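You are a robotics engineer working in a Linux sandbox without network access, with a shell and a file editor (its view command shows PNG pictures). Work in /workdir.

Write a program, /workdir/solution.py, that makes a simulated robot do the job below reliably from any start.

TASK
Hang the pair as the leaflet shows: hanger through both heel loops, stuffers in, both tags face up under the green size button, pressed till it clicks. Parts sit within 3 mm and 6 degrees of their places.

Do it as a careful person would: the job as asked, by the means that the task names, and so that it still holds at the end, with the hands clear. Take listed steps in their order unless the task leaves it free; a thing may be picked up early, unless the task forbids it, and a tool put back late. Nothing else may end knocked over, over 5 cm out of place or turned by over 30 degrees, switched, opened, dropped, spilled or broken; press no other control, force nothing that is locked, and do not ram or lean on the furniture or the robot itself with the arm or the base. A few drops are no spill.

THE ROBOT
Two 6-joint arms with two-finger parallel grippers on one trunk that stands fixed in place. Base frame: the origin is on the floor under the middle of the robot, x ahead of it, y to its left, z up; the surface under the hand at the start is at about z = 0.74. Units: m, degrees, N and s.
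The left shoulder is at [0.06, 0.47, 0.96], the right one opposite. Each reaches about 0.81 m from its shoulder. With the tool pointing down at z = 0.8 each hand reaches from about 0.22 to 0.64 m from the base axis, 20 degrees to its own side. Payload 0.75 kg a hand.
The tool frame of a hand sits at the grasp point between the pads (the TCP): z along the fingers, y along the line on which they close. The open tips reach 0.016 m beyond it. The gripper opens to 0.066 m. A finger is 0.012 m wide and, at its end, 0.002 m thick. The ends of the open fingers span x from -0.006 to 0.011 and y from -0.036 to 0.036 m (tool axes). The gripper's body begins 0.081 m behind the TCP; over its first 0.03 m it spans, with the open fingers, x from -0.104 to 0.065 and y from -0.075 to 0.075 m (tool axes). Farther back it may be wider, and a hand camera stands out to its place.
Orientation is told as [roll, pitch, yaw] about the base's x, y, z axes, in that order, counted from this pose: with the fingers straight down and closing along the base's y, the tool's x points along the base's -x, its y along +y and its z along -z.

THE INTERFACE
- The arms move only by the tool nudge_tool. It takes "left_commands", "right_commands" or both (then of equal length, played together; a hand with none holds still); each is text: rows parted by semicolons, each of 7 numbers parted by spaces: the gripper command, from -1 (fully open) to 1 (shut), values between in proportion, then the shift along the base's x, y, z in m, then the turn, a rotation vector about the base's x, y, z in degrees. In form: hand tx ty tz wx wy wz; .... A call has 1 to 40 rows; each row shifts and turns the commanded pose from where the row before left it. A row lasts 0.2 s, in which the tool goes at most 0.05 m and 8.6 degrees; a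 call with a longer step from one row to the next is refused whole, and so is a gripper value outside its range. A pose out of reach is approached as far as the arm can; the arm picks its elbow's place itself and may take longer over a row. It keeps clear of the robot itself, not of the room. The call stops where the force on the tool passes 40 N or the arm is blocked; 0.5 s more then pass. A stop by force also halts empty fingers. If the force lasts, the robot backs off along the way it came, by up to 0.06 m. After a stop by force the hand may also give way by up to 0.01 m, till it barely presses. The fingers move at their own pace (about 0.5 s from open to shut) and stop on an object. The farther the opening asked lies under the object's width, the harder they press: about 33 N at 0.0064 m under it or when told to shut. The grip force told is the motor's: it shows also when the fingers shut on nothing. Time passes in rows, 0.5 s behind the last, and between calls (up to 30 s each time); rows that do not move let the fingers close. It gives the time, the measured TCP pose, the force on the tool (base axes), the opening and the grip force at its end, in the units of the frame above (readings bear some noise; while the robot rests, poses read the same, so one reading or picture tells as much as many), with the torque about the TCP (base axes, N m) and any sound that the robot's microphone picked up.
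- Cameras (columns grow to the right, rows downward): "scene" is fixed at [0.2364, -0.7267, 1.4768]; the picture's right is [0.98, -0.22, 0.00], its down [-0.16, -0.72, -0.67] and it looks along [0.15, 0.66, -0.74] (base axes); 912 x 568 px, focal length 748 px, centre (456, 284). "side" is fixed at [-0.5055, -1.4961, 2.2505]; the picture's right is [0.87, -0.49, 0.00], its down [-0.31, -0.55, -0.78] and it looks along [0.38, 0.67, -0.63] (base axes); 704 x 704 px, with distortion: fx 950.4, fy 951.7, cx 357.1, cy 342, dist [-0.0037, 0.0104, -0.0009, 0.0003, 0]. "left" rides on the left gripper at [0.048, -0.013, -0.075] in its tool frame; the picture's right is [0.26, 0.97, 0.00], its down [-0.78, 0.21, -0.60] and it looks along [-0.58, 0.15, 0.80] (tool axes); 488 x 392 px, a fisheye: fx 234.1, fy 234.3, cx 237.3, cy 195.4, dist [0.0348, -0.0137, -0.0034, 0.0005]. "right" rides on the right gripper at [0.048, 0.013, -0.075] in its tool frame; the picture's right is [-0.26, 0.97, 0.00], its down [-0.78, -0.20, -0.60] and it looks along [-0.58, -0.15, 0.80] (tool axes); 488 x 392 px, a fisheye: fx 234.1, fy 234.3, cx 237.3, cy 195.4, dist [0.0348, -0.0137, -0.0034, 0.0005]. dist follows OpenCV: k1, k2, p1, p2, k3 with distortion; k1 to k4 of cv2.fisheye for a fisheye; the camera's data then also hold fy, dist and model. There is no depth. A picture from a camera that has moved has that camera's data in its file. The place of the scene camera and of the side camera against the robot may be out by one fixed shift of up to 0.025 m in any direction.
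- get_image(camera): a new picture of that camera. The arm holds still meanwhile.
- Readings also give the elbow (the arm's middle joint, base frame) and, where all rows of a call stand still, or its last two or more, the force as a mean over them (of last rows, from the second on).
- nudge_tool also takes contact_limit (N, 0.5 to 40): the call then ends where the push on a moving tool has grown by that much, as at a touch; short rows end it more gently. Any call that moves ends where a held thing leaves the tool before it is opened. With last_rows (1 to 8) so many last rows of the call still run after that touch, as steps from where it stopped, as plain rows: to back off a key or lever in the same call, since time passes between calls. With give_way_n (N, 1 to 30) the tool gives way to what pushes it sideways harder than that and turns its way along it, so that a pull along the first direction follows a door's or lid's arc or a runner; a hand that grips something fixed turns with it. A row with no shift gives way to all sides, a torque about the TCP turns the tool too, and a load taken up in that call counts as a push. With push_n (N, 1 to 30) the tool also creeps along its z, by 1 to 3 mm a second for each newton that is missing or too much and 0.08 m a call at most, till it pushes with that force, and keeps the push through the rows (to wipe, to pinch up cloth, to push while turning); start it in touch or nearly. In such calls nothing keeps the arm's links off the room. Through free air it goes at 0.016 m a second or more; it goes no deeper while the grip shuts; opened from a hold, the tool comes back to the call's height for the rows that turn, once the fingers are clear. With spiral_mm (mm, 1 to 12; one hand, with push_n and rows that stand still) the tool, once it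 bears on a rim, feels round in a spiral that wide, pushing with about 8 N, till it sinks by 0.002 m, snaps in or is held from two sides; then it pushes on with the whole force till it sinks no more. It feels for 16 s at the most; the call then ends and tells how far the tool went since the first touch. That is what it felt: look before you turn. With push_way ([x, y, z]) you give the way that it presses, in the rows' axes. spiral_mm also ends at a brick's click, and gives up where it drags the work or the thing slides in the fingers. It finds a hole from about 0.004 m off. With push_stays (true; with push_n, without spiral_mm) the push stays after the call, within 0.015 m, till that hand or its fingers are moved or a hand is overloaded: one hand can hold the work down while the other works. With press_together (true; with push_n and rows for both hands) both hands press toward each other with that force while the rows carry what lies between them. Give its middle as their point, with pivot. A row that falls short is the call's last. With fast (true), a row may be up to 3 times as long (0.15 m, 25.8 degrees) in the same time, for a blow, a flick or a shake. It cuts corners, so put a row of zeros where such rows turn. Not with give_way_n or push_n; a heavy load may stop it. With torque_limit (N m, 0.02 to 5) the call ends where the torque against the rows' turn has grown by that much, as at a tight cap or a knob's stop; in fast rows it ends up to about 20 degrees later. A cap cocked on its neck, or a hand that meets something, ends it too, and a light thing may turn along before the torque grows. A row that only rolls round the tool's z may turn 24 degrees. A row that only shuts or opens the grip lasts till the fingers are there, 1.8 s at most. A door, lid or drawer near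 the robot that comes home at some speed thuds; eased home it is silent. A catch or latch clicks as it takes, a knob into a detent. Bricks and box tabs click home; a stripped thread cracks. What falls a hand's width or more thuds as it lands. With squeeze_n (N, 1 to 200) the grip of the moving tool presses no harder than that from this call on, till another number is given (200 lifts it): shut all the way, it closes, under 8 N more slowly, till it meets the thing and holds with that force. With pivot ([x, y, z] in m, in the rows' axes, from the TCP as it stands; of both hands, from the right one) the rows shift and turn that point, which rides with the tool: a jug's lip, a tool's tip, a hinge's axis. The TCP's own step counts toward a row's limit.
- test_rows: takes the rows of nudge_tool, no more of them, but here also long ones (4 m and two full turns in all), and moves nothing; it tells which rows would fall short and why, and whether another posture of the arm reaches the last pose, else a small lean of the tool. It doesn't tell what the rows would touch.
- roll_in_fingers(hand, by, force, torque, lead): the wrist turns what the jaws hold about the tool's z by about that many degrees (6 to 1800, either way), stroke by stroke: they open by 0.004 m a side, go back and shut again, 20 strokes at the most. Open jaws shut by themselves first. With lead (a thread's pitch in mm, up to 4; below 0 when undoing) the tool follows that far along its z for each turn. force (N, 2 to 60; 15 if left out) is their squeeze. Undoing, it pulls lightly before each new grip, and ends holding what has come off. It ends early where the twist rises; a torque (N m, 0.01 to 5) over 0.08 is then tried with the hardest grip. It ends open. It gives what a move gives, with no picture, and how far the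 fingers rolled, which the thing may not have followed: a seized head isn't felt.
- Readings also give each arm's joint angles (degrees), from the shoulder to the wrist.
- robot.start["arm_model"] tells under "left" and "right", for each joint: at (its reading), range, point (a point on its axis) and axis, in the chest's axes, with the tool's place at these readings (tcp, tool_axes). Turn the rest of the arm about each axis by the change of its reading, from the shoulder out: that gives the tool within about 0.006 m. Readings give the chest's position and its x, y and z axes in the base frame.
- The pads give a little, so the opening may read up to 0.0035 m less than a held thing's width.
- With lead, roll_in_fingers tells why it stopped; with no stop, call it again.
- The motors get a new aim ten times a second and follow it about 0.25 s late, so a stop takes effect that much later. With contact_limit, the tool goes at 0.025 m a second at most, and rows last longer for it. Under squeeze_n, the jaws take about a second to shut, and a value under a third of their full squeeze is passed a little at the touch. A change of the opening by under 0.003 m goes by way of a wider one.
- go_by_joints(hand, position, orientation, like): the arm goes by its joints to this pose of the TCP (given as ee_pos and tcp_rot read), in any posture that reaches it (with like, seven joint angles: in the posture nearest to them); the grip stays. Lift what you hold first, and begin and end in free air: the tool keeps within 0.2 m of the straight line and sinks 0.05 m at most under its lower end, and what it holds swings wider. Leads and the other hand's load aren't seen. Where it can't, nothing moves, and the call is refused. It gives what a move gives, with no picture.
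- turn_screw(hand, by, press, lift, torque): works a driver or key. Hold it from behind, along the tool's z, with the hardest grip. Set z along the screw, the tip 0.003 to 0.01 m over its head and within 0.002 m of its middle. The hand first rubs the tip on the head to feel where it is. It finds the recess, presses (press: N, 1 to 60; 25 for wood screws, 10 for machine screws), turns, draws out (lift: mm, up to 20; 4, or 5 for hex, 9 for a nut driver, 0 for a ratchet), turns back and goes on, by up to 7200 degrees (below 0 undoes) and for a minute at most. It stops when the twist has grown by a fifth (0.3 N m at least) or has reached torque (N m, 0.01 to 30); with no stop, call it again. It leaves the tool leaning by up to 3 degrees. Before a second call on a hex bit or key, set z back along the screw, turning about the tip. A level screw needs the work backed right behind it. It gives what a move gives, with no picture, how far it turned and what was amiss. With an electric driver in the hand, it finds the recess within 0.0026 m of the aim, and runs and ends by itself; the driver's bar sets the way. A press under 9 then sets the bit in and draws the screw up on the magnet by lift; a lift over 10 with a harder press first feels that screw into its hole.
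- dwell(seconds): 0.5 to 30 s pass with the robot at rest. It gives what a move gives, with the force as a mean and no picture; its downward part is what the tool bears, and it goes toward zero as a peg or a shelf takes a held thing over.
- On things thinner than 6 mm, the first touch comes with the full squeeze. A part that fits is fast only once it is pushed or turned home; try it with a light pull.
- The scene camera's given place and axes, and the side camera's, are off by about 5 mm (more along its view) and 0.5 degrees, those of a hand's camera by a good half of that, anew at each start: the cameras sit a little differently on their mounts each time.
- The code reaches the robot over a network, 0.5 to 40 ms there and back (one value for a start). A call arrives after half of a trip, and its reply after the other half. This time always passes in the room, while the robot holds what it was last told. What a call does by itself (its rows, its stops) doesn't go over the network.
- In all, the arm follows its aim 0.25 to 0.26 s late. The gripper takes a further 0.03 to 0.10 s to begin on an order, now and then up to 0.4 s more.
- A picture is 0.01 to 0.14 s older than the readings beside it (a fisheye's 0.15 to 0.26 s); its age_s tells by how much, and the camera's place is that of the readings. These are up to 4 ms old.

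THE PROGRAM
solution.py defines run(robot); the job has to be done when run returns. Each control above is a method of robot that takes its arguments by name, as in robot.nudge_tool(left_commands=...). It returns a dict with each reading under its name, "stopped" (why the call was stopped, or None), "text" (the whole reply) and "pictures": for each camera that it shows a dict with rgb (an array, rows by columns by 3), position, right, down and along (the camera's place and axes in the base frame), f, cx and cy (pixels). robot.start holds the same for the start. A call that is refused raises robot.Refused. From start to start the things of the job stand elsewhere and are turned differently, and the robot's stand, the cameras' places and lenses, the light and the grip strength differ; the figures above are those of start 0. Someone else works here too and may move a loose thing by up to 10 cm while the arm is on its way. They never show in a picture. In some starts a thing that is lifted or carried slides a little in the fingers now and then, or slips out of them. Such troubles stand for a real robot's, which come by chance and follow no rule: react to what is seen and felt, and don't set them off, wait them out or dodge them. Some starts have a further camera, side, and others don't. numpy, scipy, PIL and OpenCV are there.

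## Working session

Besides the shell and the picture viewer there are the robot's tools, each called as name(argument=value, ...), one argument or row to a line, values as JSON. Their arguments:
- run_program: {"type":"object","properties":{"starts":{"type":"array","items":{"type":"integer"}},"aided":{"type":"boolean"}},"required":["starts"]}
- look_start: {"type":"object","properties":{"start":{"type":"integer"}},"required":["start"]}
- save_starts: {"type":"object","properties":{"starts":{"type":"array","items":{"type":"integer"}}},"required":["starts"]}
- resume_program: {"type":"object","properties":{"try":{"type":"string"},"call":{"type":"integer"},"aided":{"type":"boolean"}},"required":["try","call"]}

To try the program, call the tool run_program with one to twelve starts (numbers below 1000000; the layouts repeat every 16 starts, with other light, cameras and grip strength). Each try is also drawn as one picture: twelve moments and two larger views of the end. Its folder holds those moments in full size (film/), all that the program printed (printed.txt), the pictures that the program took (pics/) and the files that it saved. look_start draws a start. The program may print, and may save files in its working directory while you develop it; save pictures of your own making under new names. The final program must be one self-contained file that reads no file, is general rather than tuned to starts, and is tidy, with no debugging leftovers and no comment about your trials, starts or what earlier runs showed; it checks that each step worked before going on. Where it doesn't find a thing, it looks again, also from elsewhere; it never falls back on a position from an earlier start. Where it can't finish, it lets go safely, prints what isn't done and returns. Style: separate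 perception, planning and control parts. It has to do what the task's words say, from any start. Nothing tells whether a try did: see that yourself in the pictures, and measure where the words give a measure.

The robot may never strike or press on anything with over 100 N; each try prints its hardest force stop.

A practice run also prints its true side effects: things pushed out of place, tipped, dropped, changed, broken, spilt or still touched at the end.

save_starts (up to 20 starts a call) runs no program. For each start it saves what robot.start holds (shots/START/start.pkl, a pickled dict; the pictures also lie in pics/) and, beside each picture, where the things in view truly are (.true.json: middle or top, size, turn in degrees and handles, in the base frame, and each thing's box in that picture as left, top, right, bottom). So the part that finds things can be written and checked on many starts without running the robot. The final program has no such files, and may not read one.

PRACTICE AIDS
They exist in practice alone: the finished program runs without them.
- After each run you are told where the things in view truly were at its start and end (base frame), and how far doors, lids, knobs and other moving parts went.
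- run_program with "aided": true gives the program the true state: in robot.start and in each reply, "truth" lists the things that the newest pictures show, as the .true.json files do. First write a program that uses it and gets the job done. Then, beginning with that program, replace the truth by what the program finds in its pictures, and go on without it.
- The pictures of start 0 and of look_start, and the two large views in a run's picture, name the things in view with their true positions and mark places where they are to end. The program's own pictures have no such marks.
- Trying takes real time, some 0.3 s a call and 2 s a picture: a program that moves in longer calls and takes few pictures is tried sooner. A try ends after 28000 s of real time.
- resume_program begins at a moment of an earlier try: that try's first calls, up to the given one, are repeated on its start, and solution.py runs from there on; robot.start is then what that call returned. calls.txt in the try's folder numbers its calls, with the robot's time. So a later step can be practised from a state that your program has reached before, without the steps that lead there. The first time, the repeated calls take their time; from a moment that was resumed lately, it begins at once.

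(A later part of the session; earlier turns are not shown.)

```bash
cd /workdir; cat src/80_job.py
```

```text
# ======================================================================================
# Control: the job
# ======================================================================================

@dataclass
class Handling:
    """How a kind of part is handled; in newtons, millimetres and degrees."""
    squeeze: float
    spot: tuple             # the spot of the part whose place counts
    size: float             # turns count as they show this far from the spot
    drop: float = 0.0       # the height over its place at which it is let go
    slack: float = 1.0      # how much higher or lower will do
    tolerance: float = 1.0  # how exactly it is led in
    accuracy: float = 1.2   # how exactly it is held before it is let go
    limit: float = 2.4      # how exactly it has to lie then
    lean: float = 0.0       # how far it is tipped back on its way in, so that a toe does not drag


HANDLING = {HANGER: Handling(25, (0, 0, 0), 30, slack=2),
            BUTTON: Handling(25, (0, 0, 0), 20),
            STUFFER: Handling(12, (0, 0, 15), 30, drop=3.4, slack=1.5, tolerance=1.5, accuracy=0.9),
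            **dict.fromkeys(SHOES, Handling(25, (40, 0, 55), 50, drop=1, tolerance=1.5, accuracy=1.1, limit=1.8,
                                            lean=3)),
            **dict.fromkeys(TAGS, Handling(12, (0, 0, 0), 25, drop=0.5, slack=5))}


class Job:
    """Works through the leaflet, looking after every move."""

    MOST_TRIES, MOST_CORRECTIONS = 16, 3
    WIDER_LIMIT, ASKED_LIMIT, WIDEST_LIMIT = 2.5, 3, 7

    def __init__(self, robot):
        self.robot, self.scene = robot, Scene(robot.start)
        self.arms = {hand: Arm(robot, self.scene, hand) for hand in HANDS}
        self.fixed_cameras = [name for name in self.scene.cameras if name not in HANDS]
        self.steps = leaflet_steps()
        self.planner = Planner(self.scene, self.steps)
        self.grasp = self.origin = self.hand_origin = None
        self.has_dropped = False

    # ---- looking ----

    def look(self, camera, *watched):
        picture = Picture(self.robot.get_image(camera=camera)["pictures"][camera])
        return self.scene.take_in(camera, picture, watched)

    def audit(self, camera, *watched, trusted=False):
        """Takes a picture.  A loose thing that seems gone from its place, or a watched one that shows
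        badly and is not trusted, is checked with the fixed cameras, and looked for anew unless they
        show it there."""
        sightings = self.look(camera, *watched)
        doubted = [thing for thing, sighting in sightings.items() if self.planner.is_loose(thing)
                   and (sighting.refuted or thing in watched and not (trusted or sighting.good or sighting.hidden))]
        others = [other for other in self.fixed_cameras if other != camera]
        for other in others:
            second = self.look(other) if doubted else {}
            doubted = [thing for thing in doubted if thing not in second or not second[thing].good]
        self.discover(doubted, others + [camera])
        return sightings

    def missing(self):
        """The things that are not found, but for those that lie on such a one."""
        return [thing for thing in self.scene.things
                if not thing.found and (thing.parent is None or thing.parent.found)]

    def discover(self, things, cameras):
        for thing in things:
            if self.scene.discover(thing, cameras) and thing.kind in SHOES:
                for camera in cameras:
                    self.weigh_side(camera, thing)

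    def weigh_side(self, camera, shoe):
        if not any(step.thing for step in self.steps if step.kind in SHOES):
            self.scene.weigh_side(camera, shoe)

    def survey(self):
        """Finds the things on a rough map of the table, which aligns the cameras for a true one."""
        cameras = self.fixed_cameras + list(HANDS)
        for camera in cameras:
            self.scene.take_in(camera, Picture(self.robot.start["pictures"][camera]))
        self.scene.map_table(cameras)
        self.discover(self.missing(), cameras)
        self.scene.table = TableMap()
        self.scene.map_table(cameras)
        for arm in self.arms.values():
            arm.hold_still()
        self.look_round()
        self.scene.map_table(self.fixed_cameras)

    def look_round(self):
        """Clears the fixed cameras' view and looks in their pictures for what is missing."""
        for arm in self.arms.values():
            self.park(arm)
        for camera in self.fixed_cameras:
            self.look(camera)
        self.discover(self.missing(), self.fixed_cameras)

    def inspect(self):
        """Looks whether a part that fell has struck others, and finds those anew."""
        self.has_dropped = False
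        self.look_round()
        parts = [thing for thing in self.scene.things if thing.found and thing.kind in GRASPS]
        looks = [self.look(camera, *parts) for camera in self.fixed_cameras]
        self.discover([part for part in parts if any(sightings[part].refuted for sightings in looks)
                       and not any(sightings[part].good for sightings in looks)], self.fixed_cameras)

    def look_over(self, spot):
        """Brings a hand's camera over a spot of the table, if one gets there, and looks for what is
        missing.  Returns that camera or None."""
        for hand in HANDS if spot[1] > 0 else HANDS[::-1]:
            arm = self.arms[hand]
            pose = lookout_pose(arm.tool, spot)
            if pose is not None and spot[0] > DECK_EDGE and free_path(self.scene, arm.tool, pose) is not None:
                self.give_way_to(arm)
                arm.travel(pose)
                self.audit(hand)
                self.discover(self.missing(), [hand])
                self.scene.map_table([hand])
                return hand
        return None

    def search(self, thing):
        """Looks for a thing from ever more places, first where it was last seen."""
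        last = thing.middle[:2]
        spots = [np.array([x, y]) for x in (0.3, 0.55) for y in (0.0, -0.3, 0.3, -0.55, 0.55)]
        thing.sought = True
        self.look_round()
        for spot in [last] + sorted(spots, key=lambda spot: np.linalg.norm(spot - last)):
            if not thing.found:
                self.look_over(spot)

    def find_missing(self, step):
        """Seeks what a step needs, and once whatever else is missing, as it may be in the way."""
        for thing in self.missing():
            needed = any(part.kind in (JIG, step.kind) for part in [thing] + self.scene.riders(thing))
            if not thing.found and (needed or not thing.sought):
                self.search(thing)

    # ---- moving ----

    def is_parked(self, arm):
        return arm.distance_to(parking_pose(arm.tool)) < 0.04

    def park(self, arm):
        if not self.is_parked(arm):
            arm.travel(parking_pose(arm.tool))

    def give_way_to(self, arm):
        for other in self.arms.values():
            if other is not arm:
                self.park(other)

    def steer(self, arm, aim, tolerance, check, focus=ON_FINGERTIPS):
        """Moves and looks in turns until the tool is at the pose that aim() gives."""
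        for patience in (1, 1.15, 1.3, 1.6, 2, 2.5):
            is_free = arm.reach(aim(), 0.8 * patience * tolerance, focus)
            check()
            if arm.distance_to(aim(), focus) < patience * tolerance:
                return
            if not is_free:
                break
        raise Setback("the %s hand does not get to its place" % arm.hand)

    # ---- picking ----

    def pick(self, arm, thing, grasp):
        kind, planned = thing.kind, {other: other.pose for other in self.scene.things if other.found}
        seen = []

        def aim(height):
            return lambda: raised(thing.pose @ grasp.pose, height)

        def check():
            seen.append(self.audit(arm.hand, thing, trusted=any(seen))[thing].good)
            for other, pose in planned.items():
                distance, turn, tilt = Goal(None, pose).miss(other)
                if not other.found or distance > 0.02 or max(turn, tilt) > 15 * DEG:
                    raise Surprise("the %s has moved" % other.name)

        above = apply(thing.pose, kind.hull)[:, 2].max() - apply(thing.pose @ grasp.pose, FINGERTIP)[2]
        arm.grip = 1 - 2 * grasp.opening / FULL_GAP
        arm.travel(aim(above + 0.04)())
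        thing.loosen(0.2 * thing.leeway() * (thing.parent is None))
        check()
        if not any(seen):
            arm.reach(aim(above + 0.02)(), 3 * MM)
            check()
        if not any(seen):
            self.find_fallen(arm, thing, thing.jolted())
            raise Setback("the hand's camera does not make out the %s" % thing.name)
        if kind in SHOES:
            self.weigh_side(arm.hand, thing)
            if thing.kind is not kind:
                raise Surprise("this is the other shoe")
        elif thing.may_be_reversed and (kind is BUTTON or kind is STUFFER and thing.has_toppled):
            if self.scene.weigh_ends(arm.hand, thing):
                raise Surprise("the %s lies the other way round" % thing.name)
        self.steer(arm, aim(min(above, 0.022) + 8 * MM), 1.8 * MM, check)
        self.steer(arm, aim(0), 1.2 * MM, check)
        if grasp.on_surface:
            arm.push_down(6)
        arm.shut(HANDLING[kind].squeeze)
        arm.held_gap = arm.tool.gap
        if abs(arm.tool.gap - grasp.width + 1.5 * MM) > 2.6 * MM + 0.08 * grasp.width:
            arm.open_to(grasp.opening)
            raise Setback("the grip on the %s is amiss" % thing.name)
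        self.grasp, self.origin, self.hand_origin = grasp, Goal(thing.parent, thing.local), arm.tool.pose
        thing.attach(arm.tool)
        thing.loosen(0.1 * thing.leeway())
        self.check_load(arm, thing)

    def check_load(self, arm, thing):
        """Measures how the part now sits in the fingers."""
        thing.loosen(0.003 * thing.leeway())
        if not arm.has_lost_its_load():
            sighting = self.look(arm.hand, thing)[thing]
            if sighting.good:
                return
            arm.shut(HANDLING[thing.kind].squeeze)
        if arm.has_lost_its_load() or not self.scene.refind_load(arm.tool, sighting.fit.merit) and sighting.refuted:
            raise Slip("the %s has slipped" % thing.name)

    # ---- placing ----

    def aim_on_the_way(self, thing, goal, shift):
        """Where the tool must be for a held part to be at a shift of a goal's approach."""
        return goal.off(shift) @ frame((0, 0, 0), rot_y(-HANDLING[thing.kind].lean * DEG)) @ inverse(thing.local)

    def bring(self, arm, thing, goal, check):
        """Leads a held part in by its approach and down to its place."""
        handling = HANDLING[thing.kind]
        focus = Focus(apply(thing.local, np.array(handling.spot) * MM), handling.size * MM)
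        tolerance, accuracy = np.array((handling.tolerance, handling.accuracy) if goal.base else (2, 2)) * MM
        leg = goal.leg_of(thing)
        if leg is None:
            arm.rise(0.025)
            check()
            arm.travel(self.aim_on_the_way(thing, goal, goal.approach[0]))
            check()
            slide, turn, tilt = Goal(arm.tool, inverse(self.grasp.pose)).miss(thing)
            has_slid = slide > 4 * MM or max(turn, tilt) > 5 * DEG
            if has_slid and np.isinf(self.planner.placing_cost(thing, goal.track())).any():
                raise Slip("the %s sits too crooked in the fingers" % thing.name)
        for shift in goal.approach[leg or 1:]:
            self.steer(arm, lambda: self.aim_on_the_way(thing, goal, shift), tolerance, check, focus)
        arm.reach(goal.off(handling.drop * MM * UP) @ inverse(thing.local), 0.7 * accuracy, focus, tries=4, learn=False)
        check()

    def back_out(self, arm, thing, goal):
        """Leads a part that is on its way in back along that way."""
        for shift in goal.approach[goal.leg_of(thing) or 0:0:-1]:
            arm.reach(shifted(arm.tool.pose, (goal.off(shift) - thing.pose)[:3, 3]), 2 * MM, tries=3)

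    def put(self, arm, thing, goal):
        """Brings a part to its place, anew until it sits well."""
        handling, hanger = HANDLING[thing.kind], self.scene.one(HANGER)
        presses = thing.kind is BUTTON and goal.base

        def check():
            if goal.base and thing is not hanger:
                self.scene.jostle(hanger if thing.kind in SHOES else goal.base)
            self.check_load(arm, thing)

        for allowed in ((handling.accuracy if goal.base else 3) + np.array([0, 0.2, 0.5, 0.8, 1.2])) * MM:
            try:
                self.bring(arm, thing, goal, check)
                offset = goal.offset(thing) - handling.drop * MM * UP
                if presses:
                    self.press(arm, thing, offset)
                elif np.linalg.norm(offset[:2]) < allowed and abs(offset[2]) < allowed + handling.slack * MM:
                    return
            except Slip:
                raise
            except Setback:
                arm.shut(handling.squeeze)
                check()
            if presses and self.scene.latched:
                return self.square_up(arm, hanger)
        raise Setback("the %s does not go home" % thing.name)

    def press(self, arm, thing, offset):
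        """Presses the button, if it sits on the stud, ever harder until it has clicked."""
        for force in range(8, 33, 6) if offset[2] < 10 * MM or self.scene.latched else ():
            arm.push_down(force)
            if self.scene.latched:
                break
        arm.push_down(0)
        self.check_load(arm, thing)

    def square_up(self, arm, hanger):
        """Turns the hanger, by the button on its stud, to the middle of its play on the pins."""
        for _ in range(6):
            self.scene.jostle(hanger)
            self.look(arm.hand, hanger)
            turn = yaw_of(inverse(self.scene.one(JIG).pose) @ hanger.pose)
            if abs(turn) < DEG:
                break
            turn_back = hanger.pose @ flat(0, 0, 0, -turn) @ inverse(hanger.pose)
            arm.reach(turn_back @ arm.tool.pose, 0, tries=1, learn=False)

    def let_go(self, arm, thing, goal, opening):
        arm.open_to(opening)
        thing.settle(goal.base, goal.local)
        arm.rise(apply(thing.pose, thing.kind.hull)[:, 2].max() - apply(arm.tool.pose, FINGERTIP)[2] + 0.02)
        sighting = self.look(arm.hand, thing)[thing]
        if not sighting.good and not sighting.hidden:
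            self.find_fallen(arm, thing, thing.jolted())

    def carry_out(self, carry, step):
        arm, thing, goal = self.arms[carry.tool.hand], carry.thing, carry.goal
        self.give_way_to(arm)
        self.pick(arm, thing, carry.grasp)
        step.thing = None
        for other in self.steps:
            if other.kind is thing.kind and goal.base is None:
                self.back_out(arm, thing, other.planned_goal(self.scene))
        if thing.kind is BUTTON:
            self.scene.latched = False
        self.put(arm, thing, goal)
        self.let_go(arm, thing, goal, carry.grasp.opening)

    # ---- setbacks ----

    def find_fallen(self, arm, thing, leads):
        """Looks for a part that has not stayed where it was, first at these leads."""
        self.scene.lose(thing)
        thing.leads += leads
        cameras = [arm.hand] + self.fixed_cameras
        for camera in cameras:
            self.look(camera)
        self.discover([thing], cameras)

    def give_up_load(self, arm, thing, places):
        """Opens a hand that holds its part badly or not at all, and looks where that has gone."""
        leads = [(place.base, place.local) for place in places if np.linalg.norm(place.offset(thing)[:2]) < 0.04]
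        arm.open_to(min(FULL_GAP, arm.tool.gap + 0.012))
        self.scene.lose(thing)
        self.has_dropped = True
        arm.rise(0.05)
        arm.open_to(0.05)
        self.find_fallen(arm, thing, leads)

    def unload(self, arm, thing, step):
        """Sets down what a hand still holds: where it is, if that is its place or where it came
        from; else on a free place; else with the hand back where it took hold."""
        arm.shut(HANDLING[thing.kind].squeeze)
        places = [step.goal(self.scene)] * (thing.kind is step.kind) + [self.origin]
        if arm.has_lost_its_load():
            return self.give_up_load(arm, thing, places)
        fast = thing.kind is BUTTON and self.scene.latched
        goal = next((place for place in places if fast or place.miss(thing)[0] < 5 * MM), None)
        if goal is None:
            self.back_out(arm, thing, places[0])
            goal = self.planner.resting_place(thing)
            if goal is None:
                arm.rise(0.025)
                arm.travel(raised(self.hand_origin, 0.04))
                arm.reach(raised(self.hand_origin, 3 * MM), 2 * MM, tries=2, learn=False)
                return self.give_up_load(arm, thing, places)
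            self.bring(arm, thing, goal, lambda: self.look(arm.hand, thing))
        self.let_go(arm, thing, goal, min(FULL_GAP, arm.tool.gap + 0.012))

    def recover(self, step):
        """Gets the hands empty and clear."""
        for arm in self.arms.values():
            for tries_left in (4, 3, 2, 1):
                try:
                    load = self.scene.load_of(arm.tool)
                    if load and tries_left > 1:
                        self.unload(arm, load, step)
                    elif load:
                        self.give_up_load(arm, load, [step.goal(self.scene)])
                    if not self.is_parked(arm):
                        arm.rise(0.04)
                    break
                except Setback:
                    arm.hold_still()

    # ---- the steps ----

    def is_done(self, step):
        """The limit widens once a step has been corrected or later ones are under way."""
        if step.corrections == self.MOST_CORRECTIONS:
            return step.is_within(self.scene, self.WIDEST_LIMIT)
        if step.corrections or any(later.tries for later in self.steps[self.steps.index(step) + 1:]):
            return step.is_within(self.scene, self.WIDER_LIMIT)
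        return step.is_within(self.scene, HANDLING[step.kind].limit)

    def next_step(self):
        self.planner.take_stock()
        return next((step for step in self.steps if not self.is_done(step)), None)

    def advance(self, step):
        """Makes one carry toward a step."""
        if self.has_dropped:
            self.inspect()
        self.audit("scene")
        self.find_missing(step)
        if step is not self.next_step():
            return
        things = [thing for thing in self.planner.candidates(step) if thing.found]
        carry = self.planner.next_carry(step, things) if things and self.scene.one(JIG).found else None
        if carry is None:
            step.tries += self.MOST_TRIES // 4
            for thing in things:
                self.look_over(thing.middle[:2])
                self.look_over(step.goal(self.scene).pose[:2, 3])
            raise Setback("no hand can bring the %s" % step.kind.name)
        try:
            self.carry_out(carry, step)
        except Setback as setback:
            self.planner.failures += [] if isinstance(setback, Surprise) else [carry]
            raise

    def work(self):
        """Always turns to the first step that is not done, until none is left or one will not go."""
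        while True:
            step = self.next_step()
            if step is None or step.tries >= self.MOST_TRIES:
                return
            is_correction = step.is_within(self.scene, self.WIDEST_LIMIT)
            try:
                self.advance(step)
            except Setback:
                self.recover(step)
            step.tries, step.corrections = step.tries + 1, step.corrections + is_correction

    def do(self):
        for stage in (self.survey, self.work, self.look_round):
            try:
                stage()
            except Setback:
                self.recover(self.steps[0])
        undone = [step.kind.name for step in self.steps if not step.is_within(self.scene, self.ASKED_LIMIT)]
        print("Not done: " + ", ".join(undone) if undone else "The pair is hung.")


def run(robot):
    Job(robot).do()
```

```bash
cd /workdir; cat src/60_plan.py
```

```text
# ======================================================================================
# Planning: room for the hand
# ======================================================================================

FINGER_POINTS = FINGERS[1].surface(3.5 * MM)
HAND_POINTS = HAND.surface(10 * MM)


def finger_points(gap):
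    """Points all over both fingers, in the tool frame."""
    one = FINGER_POINTS + (0, gap / 2, 0)
    return np.vstack([one, one * (1, -1, 1)])


class Obstacles:
    """A height map of bodies, given as (kind, pose), and of a scene's unknown things and the
    deck; grown by a few margins."""

    MARGINS = np.array([0, 2, 4, 8, 14, 22]) * MM

    def __init__(self, bodies, scene=None):
        heights = height_map(bodies)
        if scene:
            others = scene.table.heights()
            others[SEARCH_GRID.centres(0)[:, 0].reshape(others.shape) < DECK_EDGE] = DECK_TOP
            heights = np.maximum(heights, cv2.resize(np.float32(np.where(others > TABLE_Z, others, 0)),
                                                     FINE_GRID.shape[::-1], interpolation=cv2.INTER_NEAREST))
        self.layers = []
        for margin in self.MARGINS:
            disc = cv2.getStructuringElement(cv2.MORPH_ELLIPSE, (2 * round(margin / FINE_GRID.cell) + 1,) * 2)
            self.layers.append(cv2.dilate(heights, disc) + margin)

    def room(self, poses, points):
        """For a body's points at each of these poses: the widest margin that they keep from the obstacles,
        negative if none, and their height over the table.  It goes by portions, to spare memory."""
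        rows, columns = np.float32(poses.reshape(-1, 4, 4)[:, :3]), np.float32(np.c_[points, np.ones(len(points))].T)
        rooms, heights = [], []
        for portion in np.array_split(rows, 1 + len(rows) * len(points) // 30000):
            clouds = (portion @ columns).swapaxes(1, 2)
            (x, y), z = FINE_GRID.index(clouds), clouds[..., 2]
            cells = x * FINE_GRID.shape[1] + y
            rooms.append(sum(np.all(z > layer.take(cells), axis=1) for layer in self.layers))
            heights.append(z.min(axis=1, initial=np.inf) - TABLE_Z)
        return (np.r_[-MM, self.MARGINS][np.concatenate(rooms)].reshape(poses.shape[:-2]),
                np.concatenate(heights).reshape(poses.shape[:-2]))

    def priced(self, room, prices):
        """The price of each room, from those of touching and of each margin."""
        return np.array(prices)[np.searchsorted(self.MARGINS, room + 1e-9)]

    def passage_cost(self, poses, points):
        """What the tightness of a move of a body's points through these poses costs.  It is infinite if
        they touch something, other than in getting out of a tight start."""
        room, height = self.room(poses, points)
        room = np.minimum(room, height + 5 * MM)
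        costs = self.priced(room, (np.inf, 30, 16, 8, 3, 1, 0))
        costs[:min(len(costs) // 4, np.argmax(room >= 0))] = 60
        return costs.max() + 0.15 * costs.sum()

    def hand_cost(self, poses, gap):
        """What the tightness of a hand at these poses costs; infinite where it would touch."""
        fingers = finger_points(gap)
        body, shanks, tips = (self.room(poses, points) for points in
                              (HAND_POINTS, fingers[fingers[:, 2] <= 0], fingers[fingers[:, 2] > 0]))
        prices = [(np.inf, np.inf, 14, 5, 1.5, 0.2, 0), (np.inf, 14, 4, 1.5, 0.3, 0, 0), (np.inf, 3, 1, 0.4, 0.1, 0, 0)]
        total = sum(map(self.priced, (np.minimum(*body), shanks[0], tips[0]), prices))
        return np.where(np.minimum(shanks[1], tips[1]) > -1.5 * MM, total, np.inf)


def standing_bodies(scene, without=()):
    """The things that stand about; a lost one counts where it was last seen."""
    return [(thing.kind, thing.pose) for thing in scene.things if not thing.held and thing not in without]


# ======================================================================================
# Planning: paths, as joint readings for each row of a call
# ======================================================================================

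def eased(twist, step):
    """Shares of a move, slow at both ends, in rows of about that length at most."""
    length = max(np.linalg.norm(twist[:3]) / step, np.linalg.norm(twist[3:]) / min(7 * DEG, 10 * step))
    even = np.linspace(0, 1, max(2, math.ceil(1.3 * length + 1)))[1:]
    return even - 0.5 * np.sin(2 * math.pi * even) / (2 * math.pi)


def straight_path(tool, start, end, step):
    twist = twist_between(start, end)
    return tool.readings_for(np.array([twisted(start, share * twist) for share in eased(twist, step)]))


def paced(tool, course, step):
    """Rows along a finely sampled course of readings, slow at both ends."""
    poses = np.array([tool.pose_at(row) for row in course])
    twists = np.array([twist_between(a, b) for a, b in zip(poses, poses[1:])])
    shifts, turns = np.linalg.norm(twists.reshape(-1, 2, 3), axis=2).T
    run = np.r_[0, np.cumsum(np.maximum(shifts, turns * step / (7 * DEG)) + 1e-9)]
    marks = run[-1] * eased(np.r_[run[-1], np.zeros(5)], step)
    return np.array([np.interp(marks, run, joint) for joint in course.T]).T


def headroom(tool, pose):
    """How far the hand can go straight up from a pose."""
    heights = np.arange(0.005, 0.36, 0.005)
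    blocked = joint_room(tool.readings_for(np.array([raised(pose, height) for height in heights]))) < -3 * DEG
    return 0.005 * np.argmax(np.r_[blocked, True])


def crossing(tool, start, end, bow, roll_timing):
    """The readings of a swing with all joints turning evenly, but for the wrist's roll, which may
    come early or late.  Its middle is bowed outward and upward by so much."""
    first, last = tool.readings_for(start), tool.readings_for(end)
    shares = np.linspace(0, 1, 8 + int(np.abs(last - first).sum() / (3 * DEG)))
    course = first + np.outer(shares, last - first)
    course[:, 5] = np.interp(shares, roll_timing, (first[5], last[5]))
    poses = np.array([tool.pose_at(row) for row in course])
    outward = np.c_[np.cos(course[:, 0]), np.sin(course[:, 0]), 0 * shares]
    poses[:, :3, 3] += np.minimum(1, 1.3 * np.sin(math.pi * shares))[:, None] * (bow[0] * outward + bow[1] * UP)
    return tool.readings_for(poses), poses


def free_path(scene, tool, end, step=0.03):
    """Straight up, across and straight down to a pose, by the way that is best for being short and low,
    for keeping the elbow bent and the hand and its load clear; None if every way touches something."""
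    obstacles, load = Obstacles(standing_bodies(scene), scene), scene.load_of(tool)
    carried = [apply(load.local, load.kind.hull)] if load else []
    points = np.vstack([HAND_POINTS, finger_points(tool.gap)[::3], *carried])
    ends = np.array([tool.pose, end])
    levels = ends[:, 2, 3].min() + np.arange(0, 0.3, 0.025)
    lifts = np.unique(np.clip(levels[:, None] - ends[:, 2, 3], 0, [headroom(tool, pose) for pose in ends]), axis=0)
    bows = itertools.product((0, -0.05, -0.1, -0.16, 0.05), (0, 0.05, 0.11))
    ways = [(8 * lift.max() + 9 * np.abs(bow).sum() + 0.8 * (timing != (0, 1)), lift, bow, timing)
            for lift, bow, timing in itertools.product(lifts, bows, ((0, 1), (0, 0.45), (0.55, 1)))]
    least, best, bend = np.inf, None, min(45 * DEG, *tool.readings_for(ends)[:, 2])
    for cost, lift, bow, timing in sorted(ways, key=lambda way: way[0]):
        if cost >= least:
            break
        course, poses = crossing(tool, *map(raised, ends, lift), bow, timing)
        if joint_room(course).min() >= min(-4 * DEG, joint_room(course[[0, -1]]).min() - DEG):
            cost += obstacles.passage_cost(poses, points) + 0.4 * max(0, bend - course[:, 2].min()) / DEG
            least, best = min((least, best), (cost, (course, poses)), key=lambda option: option[0])
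    if best is None:
        return None
    course, poses = best
    up, down = (straight_path(tool, a, b, 0.7 * step)[:None if np.abs(a - b).max() > MM else 0]
                for a, b in ((ends[0], poses[0]), (poses[-1], end)))
    return np.vstack([up, paced(tool, course, step), down])


def parking_pose(tool):
    """Folded over the deck, out of the other arm's way and of the cameras' sight."""
    return tool.pose_at(np.array([-80 * tool.linkage.side, -25, 122, 0, 83, 0]) * DEG)


def lookout_pose(tool, spot, height=0.2):
    """A pose from which the hand's camera sees a spot of the table, or None."""
    away = spot[:2] - tool.linkage.shoulder[:2]
    heading = math.atan2(away[1], away[0])
    for pitch, back in itertools.product((0, -15, -30), (0.05, 0.1, 0.15, 0.2, 0.25)):
        pose = frame((*(spot[:2] - back * unit(away)), TABLE_Z + height),
                     rot_z(heading) @ rot_y(pitch * DEG) @ TOOL_DOWN)
        if joint_room(tool.readings_for(pose)) > 5 * DEG and back >= -0.004 * pitch:
            return pose
    return None


# ======================================================================================
# Planning: grasps
# ======================================================================================

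@dataclass
class Grasp:
    """The tool's pose in a part's frame, the part's width there, how wide to open for it, and
    whether the fingertips must bear on what the part lies on."""
    pose: np.ndarray
    width: float
    opening: float
    cost: float
    on_surface: bool = False


def pinch(x, z, heading, pitch, roll, width, spare, cost=0.0):
    """A grasp with the middle of the fingertips at (x, 0, z) in the part's frame; in millimetres
    and degrees.  A negative pitch leans the hand toward its camera."""
    turn = rot_z(heading * DEG) @ rot_x(roll * DEG) @ rot_y(pitch * DEG) @ TOOL_DOWN
    pose = frame(np.array([x, 0, z]) * MM - turn @ FINGERTIP, turn)
    return Grasp(pose, width * MM, min(FULL_GAP, (width + 2 * spare) * MM),
                 cost + (pitch / 25) ** 2 + (roll / 6) ** 2)


def shows_point(grasp, point):
    """Whether a point of the part (millimetres) lies within the hand camera's picture."""
    seen = apply(inverse(grasp.pose), np.array(point) * MM) - (0.048, 0, -0.075)
    return -77 * DEG < math.atan2(seen[0], seen[2]) < 2 * DEG


def sine(degrees):
    return abs(math.sin(degrees * DEG))


def hanger_grasps():
    """On the stud."""
    return [pinch(-28.1, 7 + 4 * sine(pitch), heading, pitch, 0, 6.8, 7, 0.5 * sine(heading) ** 2)
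            for heading in range(0, 360, 15) for pitch in range(-45, 41, 5)]


def toppled_grasps(middle, foot, widths):
    """From the side and from the foot of a part, by its width for each heading."""
    return [replace(pinch(0, middle if abs(pitch) < 110 else foot, heading, pitch, 0, width, 5), cost=12)
            for heading, width in widths for pitch in (-145, -135, -125, -105, -90, -75, 75, 90, 105, 125, 135)]


def button_grasps():
    return ([pinch(0, 6 + 3 * sine(pitch), heading, pitch, 0, 18.6, 7)
             for heading in range(0, 360, 15) for pitch in range(-55, 46, 5)]
            + [pinch(0, 9.5, heading, pitch, 0, 18.6, 4, 2) for heading in range(0, 360, 5) for pitch in (-55, -50, 45)]
            + toppled_grasps(8, 6.5, [(heading, 18.6) for heading in range(0, 360, 15)]))


def stuffer_grasps():
    widths = [(0, 30.8), (90, 39.6), (180, 30.8), (270, 39.6)]
    return [pinch(0, 52, heading, pitch, roll, width, 5, 0.5 * bool(heading % 180)) for heading, width in widths
            for pitch in range(-55, 46, 5) for roll in (-8, 0, 8)] + toppled_grasps(32, 12, widths)


def shoe_grasps():
    """Across the collar, square or at a slant, clear of the strap and best with the heel loop in sight."""
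    grasps = [pinch(x, z, heading, pitch, roll, 58, 8, (64 - x) / 20 + (z - 48) / 5)
              for x, z in ((48, 48), (56, 48), (64, 48), (40, 55), (52, 55))
              for heading in (0, 180) for pitch in range(-60, 36, 5) for roll in range(-15, 16, 5)]
    grasps += [pinch(x, z, slant + 90 - 90 * flip, -flip * pitch, flip * math.copysign(roll, slant), 58, 8,
                     (64 - x) / 20 + (z - 48) / 5 + (slant / 13) ** 2)
               for x, z in ((38, 51), (42, 55)) for slant in (-22, -12, 12, 22) for flip in (1, -1)
               for pitch in range(20, 46, 5) for roll in (0, 5, 10, 15)]
    for grasp in grasps:
        grasp.cost += 0 if shows_point(grasp, (0, 0, 72)) else 2.5
    return [grasp for grasp in grasps if apply(grasp.pose, [0, 0, -0.015])[0] < 0.071]


def tag_grasps():
    """Across the tail where it overhangs; for a fallen tag also farther up, lengthwise, or flat on a surface."""
    pitches = range(-45, 41, 5)
    grasps = [pinch(x, -3 - 20 * sine(roll), heading, pitch, roll, 40, 4, abs(roll) / 4 - (x + 36) / 15)
              for x in (-36, -41) for heading in (0, 180) for pitch in pitches for roll in (-8, -4, 0, 4, 8)]
    grasps += [pinch(x, -2, heading, pitch, 0, 40, 4, 8)
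               for x in (-22, -8) for heading in (0, 180) for pitch in pitches]
    grasps += [pinch(-19.85, -1.5, heading, pitch, 0, 58.1, 4, 10) for heading in (90, 270) for pitch in pitches]
    return grasps + [replace(pinch(x, 1.8 + 5 * sine(pitch), heading, pitch, 0, 40, 4, 5 + abs(pitch) / 4),
                             on_surface=True)
                     for x in (-36, -24) for heading in (0, 180) for pitch in range(-20, 21, 5)]


GRASPS = {HANGER: hanger_grasps(), STUFFER: stuffer_grasps(), BUTTON: button_grasps(),
          **dict.fromkeys(SHOES, shoe_grasps()), **dict.fromkeys(TAGS, tag_grasps())}


def reach_cost(tool, poses):
    """What nearness to the joints' limits costs at these tool poses; infinite beyond them.
    A nearly straight elbow makes the hand unsteady."""
    readings = tool.readings_for(poses)
    room, bend = joint_room(readings), readings[..., 2] - JOINT_LOW[2]
    cost = 3 * np.maximum(1 - room / (14 * DEG), 0) ** 2 + 7 * np.maximum(1 - bend / (50 * DEG), 0) ** 2
    return np.where(room > 0, cost, np.inf)


def standing_cost(tool, kind, poses, obstacles, wanted=True):
    """For each (wanted) grasp of a kind, the cost of holding the part at the worst of these poses."""
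    grasps = GRASPS[kind]
    hands = np.array(poses)[:, None] @ np.array([grasp.pose for grasp in grasps])
    lifted = hands.copy()
    lifted[..., 2, 3] += 0.03
    cost = np.where(wanted, np.maximum(reach_cost(tool, hands), reach_cost(tool, lifted)).max(axis=0), np.inf)
    openings = np.array([grasp.opening for grasp in grasps])
    for opening in np.unique(openings):
        chosen = np.isfinite(cost) & (openings == opening)
        if chosen.any():
            cost[chosen] += obstacles.hand_cost(hands[:, chosen], opening).max(axis=0)
    return cost


def own_cost(kind):
    return np.array([grasp.cost for grasp in GRASPS[kind]])


def picking_cost(tool, kind, pose, obstacles):
    return standing_cost(tool, kind, [pose], obstacles) + own_cost(kind)


def reach_estimate(tool, kind, places, costs):
    """For each place of a part, the least of these costs of its grasps together with that of reaching
    the place; by a sample of the grasps."""
< truncated lines 291-369 >
...ance, turn, tilt = self.goal(scene).miss(self.thing)
        return distance < millimetres * MM and max(turn, tilt) < 2 * millimetres * DEG

    def planned_goal(self, scene):
        return Goal(scene.one(JIG), self.on_jig, np.array(self.approach) * MM)

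    def goal(self, scene):
        """The place as it follows from where the base truly lies.  The tags keep square to the jig
        though the hanger has play on its pins; a stuffer makes up for half of what its shoe is off."""
        planned = self.planned_goal(scene)
        if self.base is None:
            return planned
        base, local = self.base.thing, inverse(self.base.on_jig) @ self.on_jig
        shares = (0, 0, 0, 0, 0, 1) if base.kind is HANGER else (0.5, 0.5, 0, 0, 0, 0)
        local = twisted(local, shares * twist_between(local, inverse(base.pose) @ planned.pose))
        return Goal(base, local, planned.approach)


def leaflet_steps():
    def from_above(*heights):
        return [(0, 0, height) for height in heights]

    hanger = Step(HANGER, place(0, 0, 70), None, from_above(36, 14))
    shoes = [Step(kind, place(18.3, 42.7 * side, 0), None,
                  [(2, 30 * side, 82), (2, 30 * side, 30), (2, 29 * side, 1), (2, 14 * side, 1), (2, 0, 1)])
             for kind, side in zip(SHOES, (1, -1))]
    on_insole = frame(np.array([46.8, 0, 23.3]) * MM, rot_y(1.4 * DEG))
    stuffers = [Step(STUFFER, shoe.on_jig @ on_insole, shoe, [(1, -side, 76), (1, -side, 56), (0.7, 0, 10)])
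                for shoe, side in zip(shoes, (1, -1))]
    return [hanger, *shoes, *stuffers,
            Step(KRAFT_TAG, place(-28.1, 0, 74, -90), hanger, from_above(38, 20)),
            Step(BARCODE_TAG, place(-28.1, 0, 75, 90), hanger, from_above(38, 19)),
            Step(BUTTON, place(-28.1, 0, 76), hanger, from_above(36, 17))]


@dataclass
class Carry:
    """One pick and place."""
    thing: Thing
    tool: Tool
    grasp: Grasp
    goal: Goal
    cost: float


class Planner:
    """Chooses the next carry toward a step, minding the steps still to come."""

    EASY, RELAY = 7.0, 4.0

    def __init__(self, scene, steps):
        self.scene, self.steps = scene, steps
        self.failures = []

    def take_stock(self):
        """Notes for each step which part, if any, lies at or about its place.  A shoe counts only
        while the hanger sits on its pins."""
        for step in self.steps:
            step.thing = None
            is_ready = step.base.thing if step.base else step.kind is HANGER or self.steps[0].is_within(self.scene, 4)
            for thing in self.scene.all(step.kind) if is_ready else ():
                goal = step.goal(self.scene)
                if thing.found and not thing.held and np.linalg.norm((inverse(goal.pose) @ thing.pose)[:3, 3]) < 0.016:
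                    step.thing = thing
                    thing.attach(goal.base)

    def candidates(self, step):
        """The things that could serve for a step."""
        if step.thing:
            return [step.thing]
        return [thing for thing in self.scene.all(step.kind) if all(other.thing is not thing for other in self.steps)]

    def is_loose(self, thing):
        return not thing.held and thing.kind is not JIG and all(step.thing is not thing for step in self.steps)

    def loose_things(self):
        return [thing for thing in self.scene.things if thing.found and thing.kind in GRASPS and self.is_loose(thing)]

    def open_steps(self):
        return [step for step in self.steps if step.thing is None]

    def zones(self, steps):
        return [(step.kind, pose) for step in steps for pose in step.planned_goal(self.scene).track()]

    def obstacles(self, without, extra=()):
        without = without + [rider for thing in without if thing for rider in self.scene.riders(thing)]
        return Obstacles(standing_bodies(self.scene, without) + list(extra), self.scene)

    def obstacles_at(self, step):
        """What will stand about when the time of that step has come."""
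        earlier = [other for other in self.steps[:self.steps.index(step)] if other.thing is None]
        return self.obstacles(self.loose_things() + [step.thing],
                              [(other.kind, other.planned_goal(self.scene).pose) for other in earlier])

    def distrust(self, thing, tool):
        """For each grasp, a cost for being like those with which this hand failed on the thing."""
        turns = np.array([grasp.pose[:3, :3] for grasp in GRASPS[thing.kind]])
        return sum(2.5 * (np.sum(turns * failure.grasp.pose[:3, :3], axis=(1, 2)) > 1 + 2 * math.cos(18 * DEG))
                   for failure in self.failures if failure.thing is thing and failure.tool is tool)

    def direct(self, thing, start, goal, obstacles, goal_obstacles):
        """The cheapest way for one hand to take a part from a pose to a goal, or None."""
        best, kind = None, thing.kind
        for tool in self.scene.tools.values():
            picking = picking_cost(tool, kind, start, obstacles) + self.distrust(thing, tool)
            for variant in goal.variants(kind):
                wanted = picking < (best.cost if best else np.inf)
                costs = picking + standing_cost(tool, kind, variant.track(), goal_obstacles, wanted)
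                index = np.argmin(costs)
                cost = costs[index] + 0.1 * abs(wrap(yaw_of(variant.pose) - yaw_of(start)))
                if cost < (best.cost if best else np.inf):
                    best = Carry(thing, tool, GRASPS[kind][index], variant, cost)
        return best

    def free_places(self, thing, obstacles, stance=np.eye(4), period=None):
        """Poses where a part can wait, a tag on a pedestal; and a cost for lying near other things."""
        scene, kind = self.scene, thing.kind
        if kind in TAGS:
            middle = flat(*kind.mesh.centre[:2])
            poses = np.array([scene.one(REST).pose @ ON_REST[tag] @ middle @ place(0, 0, 0, turn) @ inverse(middle)
                              for tag in TAGS for turn in range(0, 360, 15)])
            poses = poses[obstacles.room(poses, kind.hull + 4.3 * MM * UP)[0] >= 4 * MM]
            return poses, np.zeros(len(poses))
        taken = (obstacles.layers[0][::2, ::2] > 0) | ~scene.table.support()
        distances = cv2.distanceTransform(np.uint8(~taken), cv2.DIST_L2, 5) * SEARCH_GRID.cell
        turns = np.arange(0, (period or kind.period) - 1e-9, 22.5 * DEG)
        poses = np.array([flat(x, y, TABLE_Z, yaw) for x in np.arange(0.26, 0.66, 0.025)
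                          for y in np.arange(-0.6, 0.6, 0.035) for yaw in turns])
        points = apply(stance, kind.hull)
        points = np.vstack([level(cv2.convexHull(np.float32(points[:, :2]))[:, 0], 0), points[::25]])
        room = np.array([distances[SEARCH_GRID.index(apply(pose, points))].min() for pose in poses])
        return poses[room > 0.015] @ stance, 200 * np.maximum(0.032 - room[room > 0.015], 0)

    def best_leg(self, thing, places, bounds, onward):
        """The carry to one of these places that is cheapest with the onward cost of it and its index, or
        None.  The places are tried in the order of these lower bounds."""
        best, obstacles = None, self.obstacles([thing])
        for rank, index in enumerate(np.argsort(bounds)[:60]):
            if bounds[index] >= (best.cost - 0.5 if best else np.inf) or best and rank > 20:
                break
            leg = self.direct(thing, thing.pose, Goal(None, places[index]), obstacles, obstacles)
            cost = leg.cost + onward(leg, index) if leg else np.inf
            best = replace(leg, cost=cost) if cost < (best.cost if best else np.inf) else best
        return best

    def stand_up(self, thing):
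        """The carry that sets a toppled part upright on a free place; else on its side on one from
        which it can be stood up; else None."""
        kind, tools, now = thing.kind, self.scene.tools.values(), self.obstacles([thing])
        from_above = np.where([grasp.pose[2, 2] < -0.5 for grasp in GRASPS[kind]], 0, np.inf)
        picking = {tool: picking_cost(tool, kind, thing.pose, now) for tool in tools}
        meanwhile = self.obstacles([thing], self.zones(self.open_steps()))

        def onward(leg, index):
            return extra[index] + np.min([picking_cost(tool, kind, leg.goal.pose, now) + from_above for tool in tools])

        for stance, _ in kind.stances():
            places, extra = self.free_places(thing, meanwhile, stance, math.tau)
            extra += np.linalg.norm(places[:, :3, 3] - thing.middle, axis=1)
            bounds = (extra + np.min([reach_estimate(tool, kind, places, picking[tool]) for tool in tools], 0)
                      + np.min([reach_estimate(tool, kind, places, own_cost(kind) + from_above) for tool in tools], 0))
            leg = self.best_leg(thing, places, bounds, onward)
            if leg:
                return leg
        return None

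    def relay(self, thing, step, waits):
        """The first leg of the cheapest way to a step's place by a free place, or None.  If the other
        hand goes on from there, it may set the part down once more for a better grasp.  A thing that
        waits keeps out of the way of the steps before its own."""
        if thing.has_toppled:
            return self.stand_up(thing)
        kind, start, goal = thing.kind, thing.pose, step.planned_goal(self.scene)
        now, then = self.obstacles([thing]), self.obstacles_at(step)
        meanwhile = self.obstacles([thing], self.zones(self.open_steps())) if waits else now
        later = meanwhile if waits else then
        places, extra = self.free_places(thing, meanwhile)
        extra += sum(np.linalg.norm(places[:, :2, 3] - end[:2, 3], axis=1) for end in (start, goal.pose))
        tools, own = list(self.scene.tools.values()), own_cost(kind)
        placing = [[own + standing_cost(tool, kind, variant.track(), then) for variant in goal.variants(kind)[:2]]
                   for tool in tools]
        regrasping = {tool: self.RELAY + 2 + np.min(costs) for tool, costs in zip(tools, placing)}
        other = dict(zip(tools, tools[::-1]))

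        def estimate(tool, costs):
            return reach_estimate(tool, kind, places, costs)

        def onward(leg, index):
            last, partner = self.direct(thing, leg.goal.pose, goal, later, then), other[leg.tool]
            by_regrasping = picking_cost(partner, kind, leg.goal.pose, later).min() + regrasping[partner]
            return extra[index] + min(last.cost if last else np.inf, by_regrasping)

        second = np.min([estimate(tool, costs) for tool, variants in zip(tools, placing) for costs in variants], 0)
        bounds = extra + np.min([estimate(tool, picking_cost(tool, kind, start, now))
                                 + np.minimum(second, estimate(other[tool], own) + regrasping[other[tool]])
                                 for tool in tools], 0)
        return self.best_leg(thing, places, bounds, onward)

    def placing_cost(self, thing, poses):
        """What it costs to bring a held thing to each of these poses, as it sits in the fingers."""
        hands = np.array(poses) @ inverse(thing.local)
        return reach_cost(thing.parent, hands) + self.obstacles([]).hand_cost(hands, thing.parent.gap + 0.01)

    def resting_place(self, thing):
        """The handiest free place for putting down a held thing, or None."""
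        places, costs = self.free_places(thing, self.obstacles([]))
        costs += (reach_cost(thing.parent, places @ inverse(thing.local))
                  + 5 * np.linalg.norm(places[:, :3, 3] - thing.pose[:3, 3], axis=1))
        places, costs = (array[np.argsort(costs)[:60]] for array in (places, costs))
        costs = costs + self.placing_cost(thing, places) if len(places) else costs
        return Goal(None, places[np.argmin(costs)]) if np.isfinite(costs).any() else None

    def ease_of_picking(self, thing, obstacles):
        return min(picking_cost(tool, thing.kind, thing.pose, obstacles).min() for tool in self.scene.tools.values())

    def crowding(self, thing):
        """The loose neighbour that lies on a thing or makes it hard to pick up, if there is one."""
        cost = self.ease_of_picking(thing, self.obstacles([thing]))
        tops = cv2.erode(height_map([(thing.kind, thing.pose)]), np.ones((3, 3)))
        for other in self.loose_things():
            if other is not thing and np.linalg.norm(other.middle - thing.middle) < 0.2:
                points = apply(other.pose, other.kind.hull)
                under = tops[FINE_GRID.index(points)]
                if np.sum((under > 0) & (points[:, 2] > under)) > 5:
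                    return other
                if cost > self.EASY and self.ease_of_picking(thing, self.obstacles([thing, other])) < cost - 6:
                    return other
        return None

    def in_the_way(self, thing, step):
        """A loose thing that lies where the step's part must go, or that it would hem in."""
        goal = step.planned_goal(self.scene)
        zone, margin = Obstacles(self.zones([step])), (14 if step.kind in SHOES else 4) * MM
        for other in self.loose_things():
            if other in [thing] + self.scene.riders(thing) or np.linalg.norm(goal.offset(other)) > 0.3:
                continue
            is_high = apply(other.pose, other.kind.hull)[:, 2] > goal.pose[2, 3] - 0.01
            if zone.room(other.pose, other.kind.hull[is_high])[0] < margin:
                return other
            hemmed = self.ease_of_picking(other, self.obstacles([other, thing], [(step.kind, goal.pose)]))
            if hemmed > self.EASY and hemmed > self.ease_of_picking(other, self.obstacles([other, thing])) + 6:
                return other
        return None

    def put_aside(self, thing, depth=2):
        """The carry that takes a thing, or first what hems it in, out of the way."""
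        neighbour = depth and self.crowding(thing)
        carry = neighbour and self.put_aside(neighbour, depth - 1)
        return carry or self.relay(thing, [step for step in self.open_steps() if step.kind is thing.kind][-1], True)

    def next_carry(self, step, things):
        """The next carry toward a step with one of these things; None if there is no way."""
        options = []
        for thing in things:
            obstacles = self.obstacles([thing])
            carry = self.direct(thing, thing.pose, step.goal(self.scene), obstacles, obstacles)
            options.append((carry.cost if carry else np.inf, thing, carry))
        cost, thing, carry = min(options, key=lambda option: option[0])
        blocker = self.in_the_way(thing, step) or not step.thing and self.crowding(thing)
        aside = blocker and self.put_aside(blocker)
        if aside or cost < self.EASY or step.thing and carry:
            return aside or carry
        relay = self.relay(thing, step, False)
        return relay if relay and (thing.has_toppled or relay.cost + self.RELAY < cost) else carry
```

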